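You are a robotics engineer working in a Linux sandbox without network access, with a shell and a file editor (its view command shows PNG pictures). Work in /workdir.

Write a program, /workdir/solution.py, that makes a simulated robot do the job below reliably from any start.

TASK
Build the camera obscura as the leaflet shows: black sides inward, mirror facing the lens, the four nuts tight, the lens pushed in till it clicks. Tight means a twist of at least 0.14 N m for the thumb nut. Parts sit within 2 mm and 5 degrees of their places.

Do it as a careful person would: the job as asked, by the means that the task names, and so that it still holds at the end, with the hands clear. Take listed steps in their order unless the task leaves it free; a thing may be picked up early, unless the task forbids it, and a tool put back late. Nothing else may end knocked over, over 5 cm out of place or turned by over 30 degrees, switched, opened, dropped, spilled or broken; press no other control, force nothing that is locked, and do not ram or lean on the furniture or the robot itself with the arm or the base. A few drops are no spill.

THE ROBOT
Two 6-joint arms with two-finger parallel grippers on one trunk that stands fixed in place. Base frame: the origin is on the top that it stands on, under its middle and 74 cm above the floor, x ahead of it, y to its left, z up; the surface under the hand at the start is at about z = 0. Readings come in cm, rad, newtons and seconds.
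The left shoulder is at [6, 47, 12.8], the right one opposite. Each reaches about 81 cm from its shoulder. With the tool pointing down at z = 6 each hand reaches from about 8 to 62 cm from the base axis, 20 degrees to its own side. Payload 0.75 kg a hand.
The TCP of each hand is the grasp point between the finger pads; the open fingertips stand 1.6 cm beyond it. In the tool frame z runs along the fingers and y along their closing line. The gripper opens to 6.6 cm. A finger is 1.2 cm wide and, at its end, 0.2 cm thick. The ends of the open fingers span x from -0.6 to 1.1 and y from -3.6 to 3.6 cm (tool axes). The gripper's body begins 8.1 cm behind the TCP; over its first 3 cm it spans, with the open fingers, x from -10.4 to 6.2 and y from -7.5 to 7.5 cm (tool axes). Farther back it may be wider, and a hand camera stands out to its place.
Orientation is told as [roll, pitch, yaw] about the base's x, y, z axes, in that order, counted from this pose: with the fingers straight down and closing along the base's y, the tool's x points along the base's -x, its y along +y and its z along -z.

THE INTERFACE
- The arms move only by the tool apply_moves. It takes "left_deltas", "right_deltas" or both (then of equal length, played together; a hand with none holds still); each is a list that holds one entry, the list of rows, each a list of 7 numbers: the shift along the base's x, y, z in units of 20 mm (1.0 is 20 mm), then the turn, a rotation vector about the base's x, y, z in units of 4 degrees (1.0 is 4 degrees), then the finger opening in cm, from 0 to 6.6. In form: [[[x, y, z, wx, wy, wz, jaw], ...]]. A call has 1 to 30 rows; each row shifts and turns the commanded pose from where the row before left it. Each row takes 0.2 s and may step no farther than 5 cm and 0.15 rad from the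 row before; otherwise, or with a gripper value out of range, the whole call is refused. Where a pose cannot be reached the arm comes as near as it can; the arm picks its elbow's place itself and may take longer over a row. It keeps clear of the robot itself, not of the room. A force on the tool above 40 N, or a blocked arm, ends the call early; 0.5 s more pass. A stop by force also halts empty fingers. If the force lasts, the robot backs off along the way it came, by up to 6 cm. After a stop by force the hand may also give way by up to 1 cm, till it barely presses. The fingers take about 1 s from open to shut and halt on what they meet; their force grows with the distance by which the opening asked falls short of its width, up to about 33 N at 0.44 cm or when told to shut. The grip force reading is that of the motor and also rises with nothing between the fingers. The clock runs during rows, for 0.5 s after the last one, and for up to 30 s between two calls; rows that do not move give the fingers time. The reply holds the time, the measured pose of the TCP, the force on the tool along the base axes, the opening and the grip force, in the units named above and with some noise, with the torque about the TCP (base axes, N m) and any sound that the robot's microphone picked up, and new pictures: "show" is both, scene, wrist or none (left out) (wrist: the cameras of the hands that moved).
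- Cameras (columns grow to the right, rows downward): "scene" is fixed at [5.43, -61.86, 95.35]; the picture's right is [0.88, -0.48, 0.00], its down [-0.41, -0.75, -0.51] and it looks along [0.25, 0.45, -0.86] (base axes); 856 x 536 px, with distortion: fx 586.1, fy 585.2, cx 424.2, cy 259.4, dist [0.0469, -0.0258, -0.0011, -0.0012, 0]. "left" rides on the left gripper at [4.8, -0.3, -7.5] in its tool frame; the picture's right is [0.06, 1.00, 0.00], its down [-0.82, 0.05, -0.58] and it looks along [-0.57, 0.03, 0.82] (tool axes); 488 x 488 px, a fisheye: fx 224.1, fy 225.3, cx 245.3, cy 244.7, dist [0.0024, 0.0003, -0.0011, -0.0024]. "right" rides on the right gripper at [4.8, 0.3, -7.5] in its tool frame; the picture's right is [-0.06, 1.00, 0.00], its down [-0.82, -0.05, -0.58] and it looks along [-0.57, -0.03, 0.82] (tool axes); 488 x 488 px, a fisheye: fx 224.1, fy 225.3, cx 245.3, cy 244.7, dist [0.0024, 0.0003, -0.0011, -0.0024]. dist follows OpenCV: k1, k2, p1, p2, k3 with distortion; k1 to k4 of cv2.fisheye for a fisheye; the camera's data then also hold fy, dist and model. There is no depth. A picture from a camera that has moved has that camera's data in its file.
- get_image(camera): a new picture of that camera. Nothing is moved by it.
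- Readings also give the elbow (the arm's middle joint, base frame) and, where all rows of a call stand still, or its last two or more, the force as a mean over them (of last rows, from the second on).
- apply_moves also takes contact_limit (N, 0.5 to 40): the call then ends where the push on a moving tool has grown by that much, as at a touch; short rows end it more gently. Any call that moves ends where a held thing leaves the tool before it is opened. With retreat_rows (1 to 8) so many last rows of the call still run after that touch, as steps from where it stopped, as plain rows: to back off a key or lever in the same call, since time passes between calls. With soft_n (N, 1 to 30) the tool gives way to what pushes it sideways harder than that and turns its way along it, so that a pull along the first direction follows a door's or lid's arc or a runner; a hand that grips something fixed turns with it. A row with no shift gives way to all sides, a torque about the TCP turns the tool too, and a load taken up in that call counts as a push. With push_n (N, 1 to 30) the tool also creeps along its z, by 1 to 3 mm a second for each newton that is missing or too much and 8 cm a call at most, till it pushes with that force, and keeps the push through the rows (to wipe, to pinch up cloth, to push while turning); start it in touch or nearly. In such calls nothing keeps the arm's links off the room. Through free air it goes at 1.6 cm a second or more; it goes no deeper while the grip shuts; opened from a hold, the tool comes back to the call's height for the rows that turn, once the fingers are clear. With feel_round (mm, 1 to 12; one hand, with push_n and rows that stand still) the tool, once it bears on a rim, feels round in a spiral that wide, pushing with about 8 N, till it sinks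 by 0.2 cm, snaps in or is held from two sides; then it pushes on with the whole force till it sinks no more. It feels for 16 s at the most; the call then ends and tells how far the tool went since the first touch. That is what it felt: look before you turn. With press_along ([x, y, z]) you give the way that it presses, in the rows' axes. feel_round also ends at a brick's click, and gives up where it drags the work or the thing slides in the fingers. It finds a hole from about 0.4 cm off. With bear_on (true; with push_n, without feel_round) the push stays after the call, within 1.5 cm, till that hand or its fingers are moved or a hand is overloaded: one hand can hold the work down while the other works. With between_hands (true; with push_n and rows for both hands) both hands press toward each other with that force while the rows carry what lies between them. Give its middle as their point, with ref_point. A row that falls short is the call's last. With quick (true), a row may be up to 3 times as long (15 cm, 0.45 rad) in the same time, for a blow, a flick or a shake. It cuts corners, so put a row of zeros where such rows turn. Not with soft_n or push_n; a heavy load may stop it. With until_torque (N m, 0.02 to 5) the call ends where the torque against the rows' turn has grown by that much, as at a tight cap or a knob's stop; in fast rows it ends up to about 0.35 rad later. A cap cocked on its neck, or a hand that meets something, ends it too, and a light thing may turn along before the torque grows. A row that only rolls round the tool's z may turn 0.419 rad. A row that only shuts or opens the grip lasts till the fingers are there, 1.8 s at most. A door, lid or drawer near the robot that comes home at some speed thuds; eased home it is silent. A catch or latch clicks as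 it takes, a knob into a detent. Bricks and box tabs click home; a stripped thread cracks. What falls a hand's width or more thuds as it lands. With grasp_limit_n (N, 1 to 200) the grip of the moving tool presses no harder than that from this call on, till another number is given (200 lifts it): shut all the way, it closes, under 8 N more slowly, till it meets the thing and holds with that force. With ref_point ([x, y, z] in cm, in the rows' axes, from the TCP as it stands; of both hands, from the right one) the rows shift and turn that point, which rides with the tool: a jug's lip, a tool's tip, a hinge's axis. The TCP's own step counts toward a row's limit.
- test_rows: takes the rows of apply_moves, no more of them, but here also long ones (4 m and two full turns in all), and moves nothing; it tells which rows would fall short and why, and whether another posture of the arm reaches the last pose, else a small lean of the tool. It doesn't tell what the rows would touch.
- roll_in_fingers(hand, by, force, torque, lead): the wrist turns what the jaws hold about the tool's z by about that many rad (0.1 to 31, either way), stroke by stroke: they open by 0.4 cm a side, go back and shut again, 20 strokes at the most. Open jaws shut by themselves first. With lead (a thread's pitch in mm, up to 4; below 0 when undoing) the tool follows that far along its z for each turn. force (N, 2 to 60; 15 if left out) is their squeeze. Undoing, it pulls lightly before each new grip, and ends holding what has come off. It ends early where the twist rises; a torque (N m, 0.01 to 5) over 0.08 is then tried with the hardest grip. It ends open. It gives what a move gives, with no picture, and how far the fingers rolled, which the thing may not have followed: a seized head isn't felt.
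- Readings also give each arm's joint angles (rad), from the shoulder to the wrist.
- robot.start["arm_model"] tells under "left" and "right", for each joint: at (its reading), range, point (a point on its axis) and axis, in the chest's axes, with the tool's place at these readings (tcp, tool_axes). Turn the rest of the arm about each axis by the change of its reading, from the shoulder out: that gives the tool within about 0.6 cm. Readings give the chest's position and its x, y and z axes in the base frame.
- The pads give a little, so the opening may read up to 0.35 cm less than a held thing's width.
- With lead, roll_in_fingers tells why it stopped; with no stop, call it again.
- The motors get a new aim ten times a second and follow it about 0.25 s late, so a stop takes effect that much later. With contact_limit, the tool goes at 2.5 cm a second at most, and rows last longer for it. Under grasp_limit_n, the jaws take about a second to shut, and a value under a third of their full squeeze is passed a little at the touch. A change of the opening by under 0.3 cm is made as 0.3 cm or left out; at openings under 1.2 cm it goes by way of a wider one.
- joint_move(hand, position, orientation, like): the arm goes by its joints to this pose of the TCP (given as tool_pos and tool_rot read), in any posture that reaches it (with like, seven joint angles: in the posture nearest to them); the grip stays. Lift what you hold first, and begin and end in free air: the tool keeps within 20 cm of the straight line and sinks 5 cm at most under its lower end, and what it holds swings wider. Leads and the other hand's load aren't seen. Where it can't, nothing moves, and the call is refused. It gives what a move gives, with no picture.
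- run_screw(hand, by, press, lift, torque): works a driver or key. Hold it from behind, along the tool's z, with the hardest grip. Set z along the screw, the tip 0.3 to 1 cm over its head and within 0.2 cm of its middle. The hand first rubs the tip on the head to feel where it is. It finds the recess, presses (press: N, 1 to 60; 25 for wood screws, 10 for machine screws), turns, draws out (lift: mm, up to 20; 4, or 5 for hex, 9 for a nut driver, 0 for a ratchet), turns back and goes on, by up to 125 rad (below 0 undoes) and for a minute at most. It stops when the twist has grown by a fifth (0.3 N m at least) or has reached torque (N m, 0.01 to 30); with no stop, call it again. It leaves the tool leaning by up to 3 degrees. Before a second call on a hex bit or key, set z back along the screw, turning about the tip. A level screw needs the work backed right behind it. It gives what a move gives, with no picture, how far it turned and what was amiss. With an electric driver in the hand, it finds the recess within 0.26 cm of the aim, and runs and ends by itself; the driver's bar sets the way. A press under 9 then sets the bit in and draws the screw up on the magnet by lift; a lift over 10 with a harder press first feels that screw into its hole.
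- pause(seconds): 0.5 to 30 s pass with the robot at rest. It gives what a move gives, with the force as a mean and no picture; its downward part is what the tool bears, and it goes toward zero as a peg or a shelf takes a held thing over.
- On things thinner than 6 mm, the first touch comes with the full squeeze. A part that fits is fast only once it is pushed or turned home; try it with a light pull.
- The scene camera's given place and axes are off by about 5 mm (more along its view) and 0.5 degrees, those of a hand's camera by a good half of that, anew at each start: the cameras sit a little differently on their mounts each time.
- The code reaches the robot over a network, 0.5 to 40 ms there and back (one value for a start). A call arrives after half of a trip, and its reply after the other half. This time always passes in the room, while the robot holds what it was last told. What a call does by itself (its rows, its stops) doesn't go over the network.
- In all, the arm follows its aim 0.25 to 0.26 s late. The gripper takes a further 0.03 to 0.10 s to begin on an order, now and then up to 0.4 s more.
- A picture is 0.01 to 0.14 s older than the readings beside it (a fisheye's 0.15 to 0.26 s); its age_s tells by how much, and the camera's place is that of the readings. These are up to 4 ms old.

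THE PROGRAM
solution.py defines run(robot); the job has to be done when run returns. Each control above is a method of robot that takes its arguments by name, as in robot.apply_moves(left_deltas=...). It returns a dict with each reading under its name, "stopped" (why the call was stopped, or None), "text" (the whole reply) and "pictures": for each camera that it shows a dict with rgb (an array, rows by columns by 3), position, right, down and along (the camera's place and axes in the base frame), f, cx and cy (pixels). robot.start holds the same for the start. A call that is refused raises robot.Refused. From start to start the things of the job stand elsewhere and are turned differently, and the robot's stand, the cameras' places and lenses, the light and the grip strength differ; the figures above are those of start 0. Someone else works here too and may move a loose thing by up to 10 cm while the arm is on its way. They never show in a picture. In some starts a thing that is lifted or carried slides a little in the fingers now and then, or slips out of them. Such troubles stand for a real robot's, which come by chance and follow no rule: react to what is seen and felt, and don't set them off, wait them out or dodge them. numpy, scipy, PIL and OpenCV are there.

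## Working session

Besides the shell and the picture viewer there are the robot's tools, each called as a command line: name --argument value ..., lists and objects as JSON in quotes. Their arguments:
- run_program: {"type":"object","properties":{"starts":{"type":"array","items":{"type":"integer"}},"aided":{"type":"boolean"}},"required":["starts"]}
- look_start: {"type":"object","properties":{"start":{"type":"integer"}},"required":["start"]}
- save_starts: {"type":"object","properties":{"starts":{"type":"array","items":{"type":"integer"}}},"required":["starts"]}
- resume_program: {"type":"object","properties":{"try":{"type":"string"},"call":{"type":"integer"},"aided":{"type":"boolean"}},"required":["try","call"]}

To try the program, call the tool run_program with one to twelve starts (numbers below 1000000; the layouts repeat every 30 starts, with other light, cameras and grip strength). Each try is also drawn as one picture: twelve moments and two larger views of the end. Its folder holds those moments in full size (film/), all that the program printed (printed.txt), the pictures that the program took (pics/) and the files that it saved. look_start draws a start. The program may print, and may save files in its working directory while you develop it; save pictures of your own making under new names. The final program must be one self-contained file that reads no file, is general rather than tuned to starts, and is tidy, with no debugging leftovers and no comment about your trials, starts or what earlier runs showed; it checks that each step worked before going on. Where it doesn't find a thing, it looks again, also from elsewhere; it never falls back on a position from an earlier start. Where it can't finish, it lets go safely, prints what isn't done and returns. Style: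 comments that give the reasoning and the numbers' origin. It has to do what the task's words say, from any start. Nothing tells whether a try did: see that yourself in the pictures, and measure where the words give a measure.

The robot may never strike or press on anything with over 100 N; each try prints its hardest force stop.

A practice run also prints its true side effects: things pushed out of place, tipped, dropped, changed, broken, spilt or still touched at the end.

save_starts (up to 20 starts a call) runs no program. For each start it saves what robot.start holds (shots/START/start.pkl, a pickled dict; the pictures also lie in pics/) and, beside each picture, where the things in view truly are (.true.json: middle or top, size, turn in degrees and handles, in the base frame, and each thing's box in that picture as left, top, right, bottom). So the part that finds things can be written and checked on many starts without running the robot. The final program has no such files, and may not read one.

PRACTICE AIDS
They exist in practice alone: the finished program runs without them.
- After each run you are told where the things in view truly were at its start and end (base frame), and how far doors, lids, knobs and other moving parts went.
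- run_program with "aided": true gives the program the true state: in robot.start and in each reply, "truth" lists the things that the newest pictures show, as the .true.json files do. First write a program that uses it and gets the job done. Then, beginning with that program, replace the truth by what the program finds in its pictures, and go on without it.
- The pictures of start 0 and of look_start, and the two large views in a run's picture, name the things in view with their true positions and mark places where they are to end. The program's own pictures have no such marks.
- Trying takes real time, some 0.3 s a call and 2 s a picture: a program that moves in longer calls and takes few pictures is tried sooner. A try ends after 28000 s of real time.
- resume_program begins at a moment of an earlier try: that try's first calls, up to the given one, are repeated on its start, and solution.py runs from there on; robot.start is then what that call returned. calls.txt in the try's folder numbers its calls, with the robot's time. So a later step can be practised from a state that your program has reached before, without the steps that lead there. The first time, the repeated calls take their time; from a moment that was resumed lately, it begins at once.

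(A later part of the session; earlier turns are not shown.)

View /workdir/a.png

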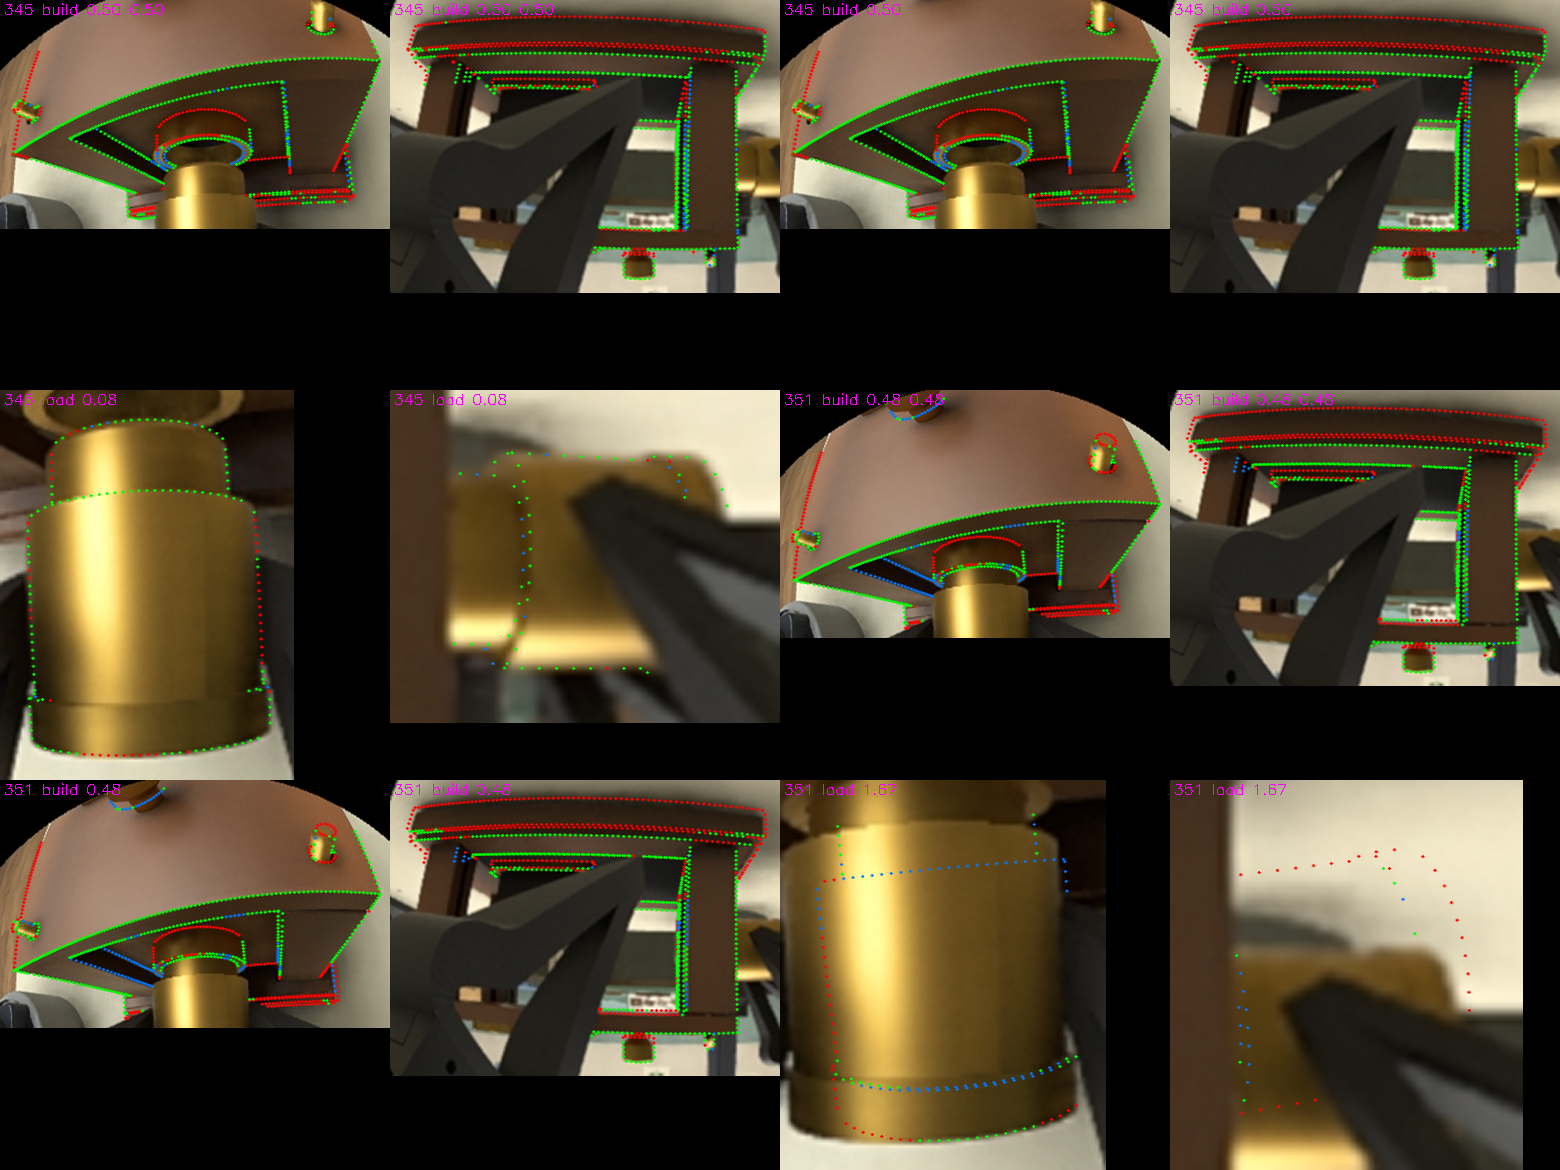

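```bash
cd /workdir; ls; wc -l src/*.py
```

```text
a.png
b.png
backup
dev
pics
runs
shots
solution.py
src
start0
    82 src/a_geo.py
   113 src/b_arm.py
   247 src/c_shapes.py
   249 src/d_vision.py
   267 src/e_find.py
   284 src/f_rig.py
    94 src/g_survey.py
   309 src/h_plan.py
   691 src/i_hand.py
   336 src/j_job.py
  2672 total
```

```bash
cd /workdir; cat src/j_job.py
```

```text
from i_hand import *

# ---------------------------------------------------------------- sliding the base

# The base is too heavy to lift, but it slides when it is held by the mirror's brass frame.
BY_THE_FRAME = [pinch(WINDOW, 0, FLOOR + .06, yaw) for yaw in (0, 90, 180, 270)]
FRAME_WIDTH = 6.1
BULK = Shape(box(9.5, 6.4, (0, 14), ANY))  # the finished build
USUAL_RELAYS = 5  # of posts and nuts, which the rough cost of a site leaves out


def remoteness(frames, T):
    """How far the ends of the base lie in each of these frames from where they do at T."""
    return np.max([norm(frames[:, :2] @ [x, 0, 0, 1] - T[:2] @ [x, 0, 0, 1]) for x in (-9, 9)], 0)


class Slider(Hands):
    """The arms reach a seat steadily only within some 50 cm of a shoulder, so the base is first slid to where they do."""

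    def crowding(self, frames, tool, need):
        """What it costs that the palm comes nearer than that to the mast or the leaflet."""
        palms = frames[:, :3, :3] @ at(tool, (0, 0, -12)) + frames[:, :3, 3]
        tall = [thing for thing in self.things + self.fixed if thing.shape in (POLE, LEAFLET)]
        return sum((np.maximum(0, need - thing.shape.distance(at(inv(thing.T), palms))) / 1.5) ** 2 for thing in tall)

    def seat_costs(self, frames, seat, holds, walls):
        """For each of these frames of the base: how awkward that seat is to fill with the best of these holds, clear of those walls."""
        options, costs, away = {}, np.full(len(frames), 30.), frames[:, :3, :3] @ seat.out * (seat.depth + 1)
        for (arm, grasp, cost), T in itertools.product(sorted(holds, key=lambda hold: hold[2]), seat.frames):
            tool = T @ grasp
            wrist, (blades, palm) = (arm, *(at(tool, (0, 0, -HAND)) / 2).round()), hand_parts(tool, HANDLING[seat.name].loose)
            if wrist not in options and awkwardness(np.pi, np.arccos(np.clip(-seat.out @ tool[:3, 2], -1, 1)), seat) < np.inf:
                if lowest(palm) > 1 and clearance([palm], walls, 1) > .6 and clearance([blades], walls, 1) > .1:
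                    options[wrist] = arm, tool, cost
        for arm, tool, cost in options.values():
            rough = cost + rough_costs(arm, frames, tool, away, seat)
            some = rough < costs
            costs[some] = np.minimum(costs[some], rough[some] + self.crowding(frames[some], tool, 13.5 if seat.name == "nut" else 10))
        return costs

    def site_costs(self, frames):
        """For each of these frames of the base: about how awkward the whole job is there."""
        total, walls = 0, [Thing(BASE, EYE)]
        for step in STEPS:
            name, handling = step[0].name, HANDLING[step[0].name]
            # Only panels have to go straight from their stands to their seats; all else can be put down on the way.
            relayed = [(arm, grasp, cost + RELAY + 1) for arm in self.arms for grasp, cost in handling.grasps if KINDS[name].stand is not STAND]
            if len(step) == 4:
                total += sum(self.seat_costs(frames, seat, relayed, walls) - RELAY - 1 for seat in step)
            else:
                holds = [relayed + self.holds(part, self.starts(part, part.T), handling.opening) for part in self.parts(name)]
                total += np.min([sum(self.seat_costs(frames, *pair, walls) for pair in zip(step, order)) for order in itertools.permutations(holds)], 0)
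            walls += [Thing(KINDS[name].shape, seat.frames[0]) for seat in step]
        return total

    def loose_parts(self):
        return [part for part in self.parts() if part is not self.base and not part.kind.stand]

    def slides(self):
        """The frames to which the base can slide in steps of 1 cm or 10 degrees, the toll for each, and a function that
        gives the way to one of them. A loose part in the way costs about as much as 12 cm."""
        def room(things):
            points = np.vstack([at(thing.T, thing.shape.skin) for thing in things])
            points = np.unique(np.round(points[(points[:, 2] < 12) & (norm(points[:, :2] - self.base.T[:2, 3]) < 38), :2] * 2) / 2, axis=0)
            return np.concatenate([norm(np.maximum(np.abs((points - places[:, None]) @ about(2, yaw)[:2, :2]) - BASE.high[:2], 0)).min(1, initial=9) for yaw in yaws])

        def way_to(end):
            return [frames[end]] if end == start else way_to(before[end]) + [frames[end]]

        steps, yaws = np.arange(-20., 21), yaw_of(self.base.T) + np.arange(36) * 10 * DEG
        places = self.base.T[:2, 3] + np.stack(np.meshgrid(steps, steps), -1).reshape(-1, 2)
        frames = np.repeat([about(2, yaw) for yaw in yaws], len(places), 0)
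        frames[:, :2, 3] = np.tile(places, (36, 1))
        start, cells = len(places) // 2, np.arange(len(frames)).reshape(36, len(steps), len(steps))
        loose = self.loose_parts()
        hard = room([thing for thing in self.things + self.fixed if thing not in loose + [self.base]])
        stretch = np.min([rough_costs(arm, frames, BY_THE_FRAME[0], (0, 0, 1.2)) for arm in self.arms], 0)
        free = (hard >= min(1.2, hard[start] - .01)) & (stretch < 3) & (self.crowding(frames, BY_THE_FRAME[0], 9) < 1)
        toll = np.where(free, 1 + np.maximum(0, 2.5 - hard) + sum(2 * ramp(room([part]), 2.5, 1.2) for part in loose), np.inf)
        toll[start] = 1
        pairs = [(cells, np.roll(cells, 1, 0), 1.5), (cells[:, 1:], cells[:, :-1], 1), (cells[..., 1:], cells[..., :-1], 1),
                 (cells[:, 1:, 1:], cells[:, :-1, :-1], 1.4), (cells[:, 1:, :-1], cells[:, :-1, 1:], 1.4)]
        a, b, length = np.concatenate([[a.ravel(), b.ravel(), length * (toll[a] + toll[b]).ravel() / 2] for a, b, length in pairs], 1)
        some = length < np.inf
        graph = csr_matrix((length[some], (a[some].astype(int), b[some].astype(int))), (len(frames),) * 2)
        far, before = dijkstra(graph, False, start, return_predecessors=True)
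        return frames, far, way_to

    def clearing(self, way):
        """A loose part that lies in this way or that the build would hem in at its end, and the carry that takes it aside.

        None if all is clear; a carry without an arm if a part in the way cannot be taken.
        """
        swept, bulk, stuck = [Thing(BASE, T) for T in way[1:]], Thing(BULK, way[-1]), None
        for part in self.loose_parts():
            in_way = clearance([part], swept, 1) < min(1, clearance([part], [self.base], 1) - .05)
            if in_way or part.name != "post" and clearance([part], [bulk], 4) < 4:
                goals = self.imagined(way[-1]).goals(next(step for step in STEPS if step[0].name == part.name))
                carry = self.relay(part, goals, swept[::2] + [bulk])
                if carry.arm:
                    return part, carry
                stuck = (part, carry) if in_way else stuck
        return stuck

    def imagined(self, T):
        """A copy of all this to plan in, with the base at T."""
        twin, twins = copy.copy(self), {thing: copy.copy(thing) for thing in self.things}
        twin.things, twin.base, twin.arms = list(twins.values()), twins[self.base], [copy.copy(arm) for arm in self.arms]
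        twin.base.T, twin.built, (twin.left, twin.right) = T, [twin.base], twin.arms
        return twin

    def rehearse(self, way, limit):
        """What the whole job costs if the base goes this way, planned carry by carry; it is given up beyond that limit."""
        twin, total = self.imagined(self.base.T), 0
        while total < limit and (choice := twin.clearing(way)):
            part, carry = choice
            if not carry.arm:
                return np.inf
            part.become(carry.goal.kind, carry.goal.T)
            total += RELAY
            self.told.append("clear " + part.name[:4])  # dev
        twin.base.T = way[-1]
        for step in STEPS:
            seats = list(step)
            while seats and total < limit:
                part, (cost, arm, grasp, _, goal) = twin.next_carry(seats)
                part.become(goal.kind or KINDS[part.name], goal.T)
                total += cost if goal.seat else RELAY
                self.told.append(part.name[:2].replace("le", "LE" if part.name == "lens" else "le") + ":" + arm.name[0] + ("%.0f/%.0f/%.0f" % (cost, np.arccos(-(goal.T @ grasp)[2, 2]) / DEG, (arm.angles(shift(*goal.away) @ goal.T @ grasp)[2] - STRAIGHT) / DEG) if goal.seat else "*"))  # dev
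                if goal.seat:
                    twin.built.append(part)
                    seats.remove(goal.seat)
        if total < limit:  # the lens needs the other hand to hold the build
            arm.q = arm.angles(goal.T @ grasp)
            total += 15 * (not twin.footholds(twin.other(arm)))
            self.told.append("hold %d" % len(twin.footholds(twin.other(arm))))  # dev
        return total

    def choose_site(self):
        """Rehearses the job at the likeliest sites. What it costs there beyond the usual is held against their neighbours too."""
        frames, far, way_to = self.slides()
        costs, best = np.full(len(frames), np.inf), (np.inf, self.base.T)
        costs[far < 70] = self.site_costs(frames[far < 70]) + .2 * far[far < 70] + 2 * (far[far < 70] > 0)
        for _ in range(10):
            site = costs.argmin()
            if costs[site] + USUAL_RELAYS * RELAY > best[0] - 2:
                break
            self.told = []  # dev
            try:
                cost = .2 * far[site] + 2 * (far[site] > 0) + self.rehearse(way_to(site), min(best[0], 99))
            except Stuck:
                cost = np.inf
            self.tried("site (%.0f %.0f %.0f) far %.0f rough %.0f exact %.0f" % (*frames[site][:2, 3], yaw_of(frames[site]) / DEG, far[site], costs[site], cost), cost < best[0])  # dev
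            best = cheapest(best, (cost, frames[site]))
            costs += np.clip(cost - costs[site] - USUAL_RELAYS * RELAY, 3, 20) * np.exp(-(remoteness(frames, frames[site]) / 5) ** 2)
        return best[1]

    def leg(self, arm, grasp, way):
        """As many of the first steps of this way as the arm can drag the base through, and their strain."""
        steps, total, last = [], 0, None
        for T in way[:11]:
            q = arm.angles(shift(z=1.2) @ T @ grasp)
            if strain(q) == np.inf or last is not None and abs(q[5] - last[5]) > 1:
                break
            if clearance(hand_parts(T @ grasp, OPEN), [thing for thing in self.things + self.fixed if thing is not self.base], 1) < .8:
                break
            steps, total, last = steps + [T], total + strain(q), q
        return steps, total

    def see_base(self, arm, reaches):
        frames = [self.base.T @ about(2, angle * DEG) for angle in ((0,) if reaches is CLOSE else (0, 7, -7))]
        view = self.snap(arm)
        if self.best_fit([view], self.base, frames, NEARBY, reaches) < .35:
            raise Lost(self.base)

    def drag(self, way):
        """Slides the base along the first stretch of that way."""
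        arm, grasp, steps, _ = min(((arm, grasp, *self.leg(arm, grasp, way)) for arm in self.arms for grasp in BY_THE_FRAME),
                                   key=lambda choice: choice[3] / 10 - len(choice[2]))
        if len(steps) < 2:
            return False
        self.park(self.other(arm))
        arm.jaw = OPEN
        above = raised(arm.angles(self.base.T @ grasp), 11)
        self.travel(arm, above, still=1)
        self.see_base(arm, FAR_OFF)
        self.settle(arm, shift(z=3) @ self.base.T @ grasp, .15)
        self.see_base(arm, CLOSE)
        tool = self.base.T @ grasp
        self.settle(arm, shift(z=.1) @ tool, .1, PADS, 4)
        self.glide(arm, shift(z=-.25) @ tool, .2, free=False)
        self.grip(arm, 0)
        if abs(arm.gap - FRAME_WIDTH) < .25:
            # Pulling up by 0.5 cm takes some weight off the table; with more, the pads slip off the low frame.
            hold, tools = inv(arm.pose()) @ self.base.T, [tool] + [shift(z=.5) @ T @ grasp for T in steps]
            path = [arm.angles(moved(A, offset(A, B) * k / 4)) for A, B in zip(tools, tools[1:]) for k in (1, 2, 3, 4)]
            held, lead = self.follow({arm: np.array(path)}, free=False), np.zeros(6)
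            for _ in range(2 * held):  # the soft arm trails its aim by a centimetre or two
                lead = lead + offset(arm.pose(), tools[-1]) * [1, 1, 0, 0, 0, 1]
                q = arm.angles(moved(tools[-1], lead))
                if norm(offset(arm.pose(), tools[-1])[:2]) > .3 and norm(lead[:2]) < 4 and q is not None:
                    self.send({arm: np.linspace(arm.aim, q, 6)[1:]}, 1)
            self.tell("dragged", arm, steps[-1] @ grasp)  # dev
            T = arm.pose() @ hold
            self.base.T = flat(*(T @ shift(WINDOW, 0, FLOOR))[:2, 3], yaw_of(T)) @ shift(-WINDOW)
            q = arm.angles(self.base.T @ grasp)
            self.send({arm: np.linspace(arm.aim, q, 4)[1:]}, 1)
        t = self.truth("base", self.base.middle)  # dev
        self.say("drag", arm.name[0], len(steps), "gap", arm.gap, "want", offset(way[0], steps[-1])[[0, 1, 5]] * [1, 1, 57], "miss", t and np.r_[t["centre"][:2] - steps[-1][:2, 3], wrap(t["yaw"] * DEG - yaw_of(steps[-1])) * 57].round(1))  # dev
        self.grip(arm, OPEN)
        self.glide(arm, shift(z=4) @ self.base.T @ grasp)
        self.glide(arm, arm.pose(raised(arm.q, 7)))
        self.see_base(arm, FAR_OFF)
        return True

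    def advance(self, site):
        """Takes one thing out of the base's way to that site, or drags it a stretch. True once it is as near as it gets."""
        frames, far, way_to = self.slides()
        way = way_to(np.argmin(far + 10 * remoteness(frames, site)) if remoteness(self.base.T[None], site) > 1.8 else far.argmin())
        choice = self.clearing(way)
        if choice and choice[1].arm:
            self.carry_out(*choice)
            return False
        return bool(choice) or not self.drag(way)


# ---------------------------------------------------------------- the job


class Job(Slider):
    def __init__(self, robot):
        super().__init__(robot)
        self.open_seats = [seat for step in STEPS for seat in step]

    def clear_hands(self):
        """Puts back what a hand still holds, and draws the hands out from among the parts."""
        for arm in self.arms:
            if arm.load:
                self.put_aside(arm)
            if arm.pose()[2, 3] < ROD_TOP + 4 and self.room(arm, arm.q) < 2:
                self.withdraw(arm, arm.jaw if arm.jaw > 0 else min(arm.gap + 1, OPEN))

    def sits_in(self, part, seat):
        """Whether a lost part is seen in that seat, or on its rim."""
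        T = seat.frames[0]
        views = self.look_round(at(self.base.T @ T, part.shape.middle), 20, (-70, 30))
        if views:
            self.refit(views, Group(*self.built), NEARBY, FAR_OFF)
        frames = [self.base.T @ shift(*seat.out * height) @ T for height in (0, .4, seat.depth)]
        return views and self.best_fit(views, part, frames, ASTRAY, CLOSE) > .55

    def recover(self, part, seats):
        """Finds a part again that has been moved or has fallen. Gives the seat if it turns out to be home in one of these."""
        self.say("LOST", part.name, part.middle.round())  # dev
        last = part.T
        gone = [thing for thing in self.things if thing is part or thing.name == "stand" and norm(thing.T[:2, 3] - last[:2, 3]) < 1.5]
        self.things = [thing for thing in self.things if thing not in gone]
        for arm in self.arms:
            arm.jaw = OPEN if self.room(arm, arm.q) > 3 else arm.jaw
        for seat in seats:
            if norm((self.base.T @ seat.frames[0] - last)[:2, 3]) < 3 and self.sits_in(part, seat):
                self.things.append(part)
                part.become(KINDS[part.name], part.T)
                return self.finish(part, seat)
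        self.floor = ROD_TOP
        self.seek(self.look_round(at(last, part.shape.middle) * [1, 1, 0], 28, (-100, -20, 60)))
        if part is self.base:
            self.base = self.parts("base")[0]
            self.built = [self.base]
        return None

    def finish(self, part, seat):
        """Gives the seat if the part that sits in it is home, or is a nut or the lens and can be driven home from there."""
        T = seat.frames[0]
        if seat.name in ("nut", "lens"):
            _, arm, grasp, _, goal = self.plan(part, self.base.T @ T, self.goals([seat]))
            if not arm:
                raise Stuck("the " + part.name + " is out of reach in its seat")
            self.park(self.other(arm))
            arm.jaw, T = HANDLING[part.name].loose, inv(self.base.T) @ goal.T
            self.travel(arm, within_reach(arm, shift(*3 * unit(goal.away)) @ goal.T @ grasp))
            self.things.remove(part)
            arm.load, arm.hold, arm.width = part, inv(grasp), 0
            METHODS[seat.name](self, arm, seat, T, 0).drive_home()
            self.let_go(arm, part, seat, T)
        elif (inv(self.base.T) @ part.T - T)[:3, 3] @ seat.out > .2:
            return None
        return self.secure(part, seat, T)

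    def persist(self, action, seats=(), times=12):
        """Repeats the action till it gives a result, and mends in between what has gone wrong."""
        lost, self.grudges = None, collections.Counter()
        for _ in range(times):
            try:
                self.clear_hands()
                result, lost = self.recover(lost, seats) if lost else action(), None
                if result:
                    return result
            except Trouble as trouble:
                self.say("TROUBLE", trouble)  # dev
                lost = getattr(trouble, "part", lost)
        raise Stuck("too many setbacks")

    def build(self):
        self.seek(self.find_base(), calibrate=True)
        self.built = [self.base]
        self.keep("survey")  # dev
        site = self.choose_site()
        self.persist(lambda: self.advance(site), times=24)
        for step in STEPS:
            while seats := [seat for seat in step if seat in self.open_seats]:
                self.open_seats.remove(self.persist(lambda: self.carry_out(*self.next_carry(seats)), seats))
            self.keep("step%d" % STEPS.index(step))  # dev

    def rest(self):
        """Leaves both hands empty and clear of everything, as far as they can get there."""
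        def free(arm):
            if arm.load:
                self.lay_down(arm)
            self.park(arm)

        for action in (self.clear_hands, *[functools.partial(free, arm) for arm in self.arms]):
            try:
                action()
            except Trouble as trouble:
                print("While clearing the hands:", trouble)


def run(robot):
    job = Job(robot)
    try:
        job.build()
        print("The camera obscura is built.")
    except (Stuck, Trouble, robot.Refused) as reason:
        print("Stopped:", reason, "- not fitted:", ", ".join(seat.name for seat in job.open_seats))
    job.rest()
```

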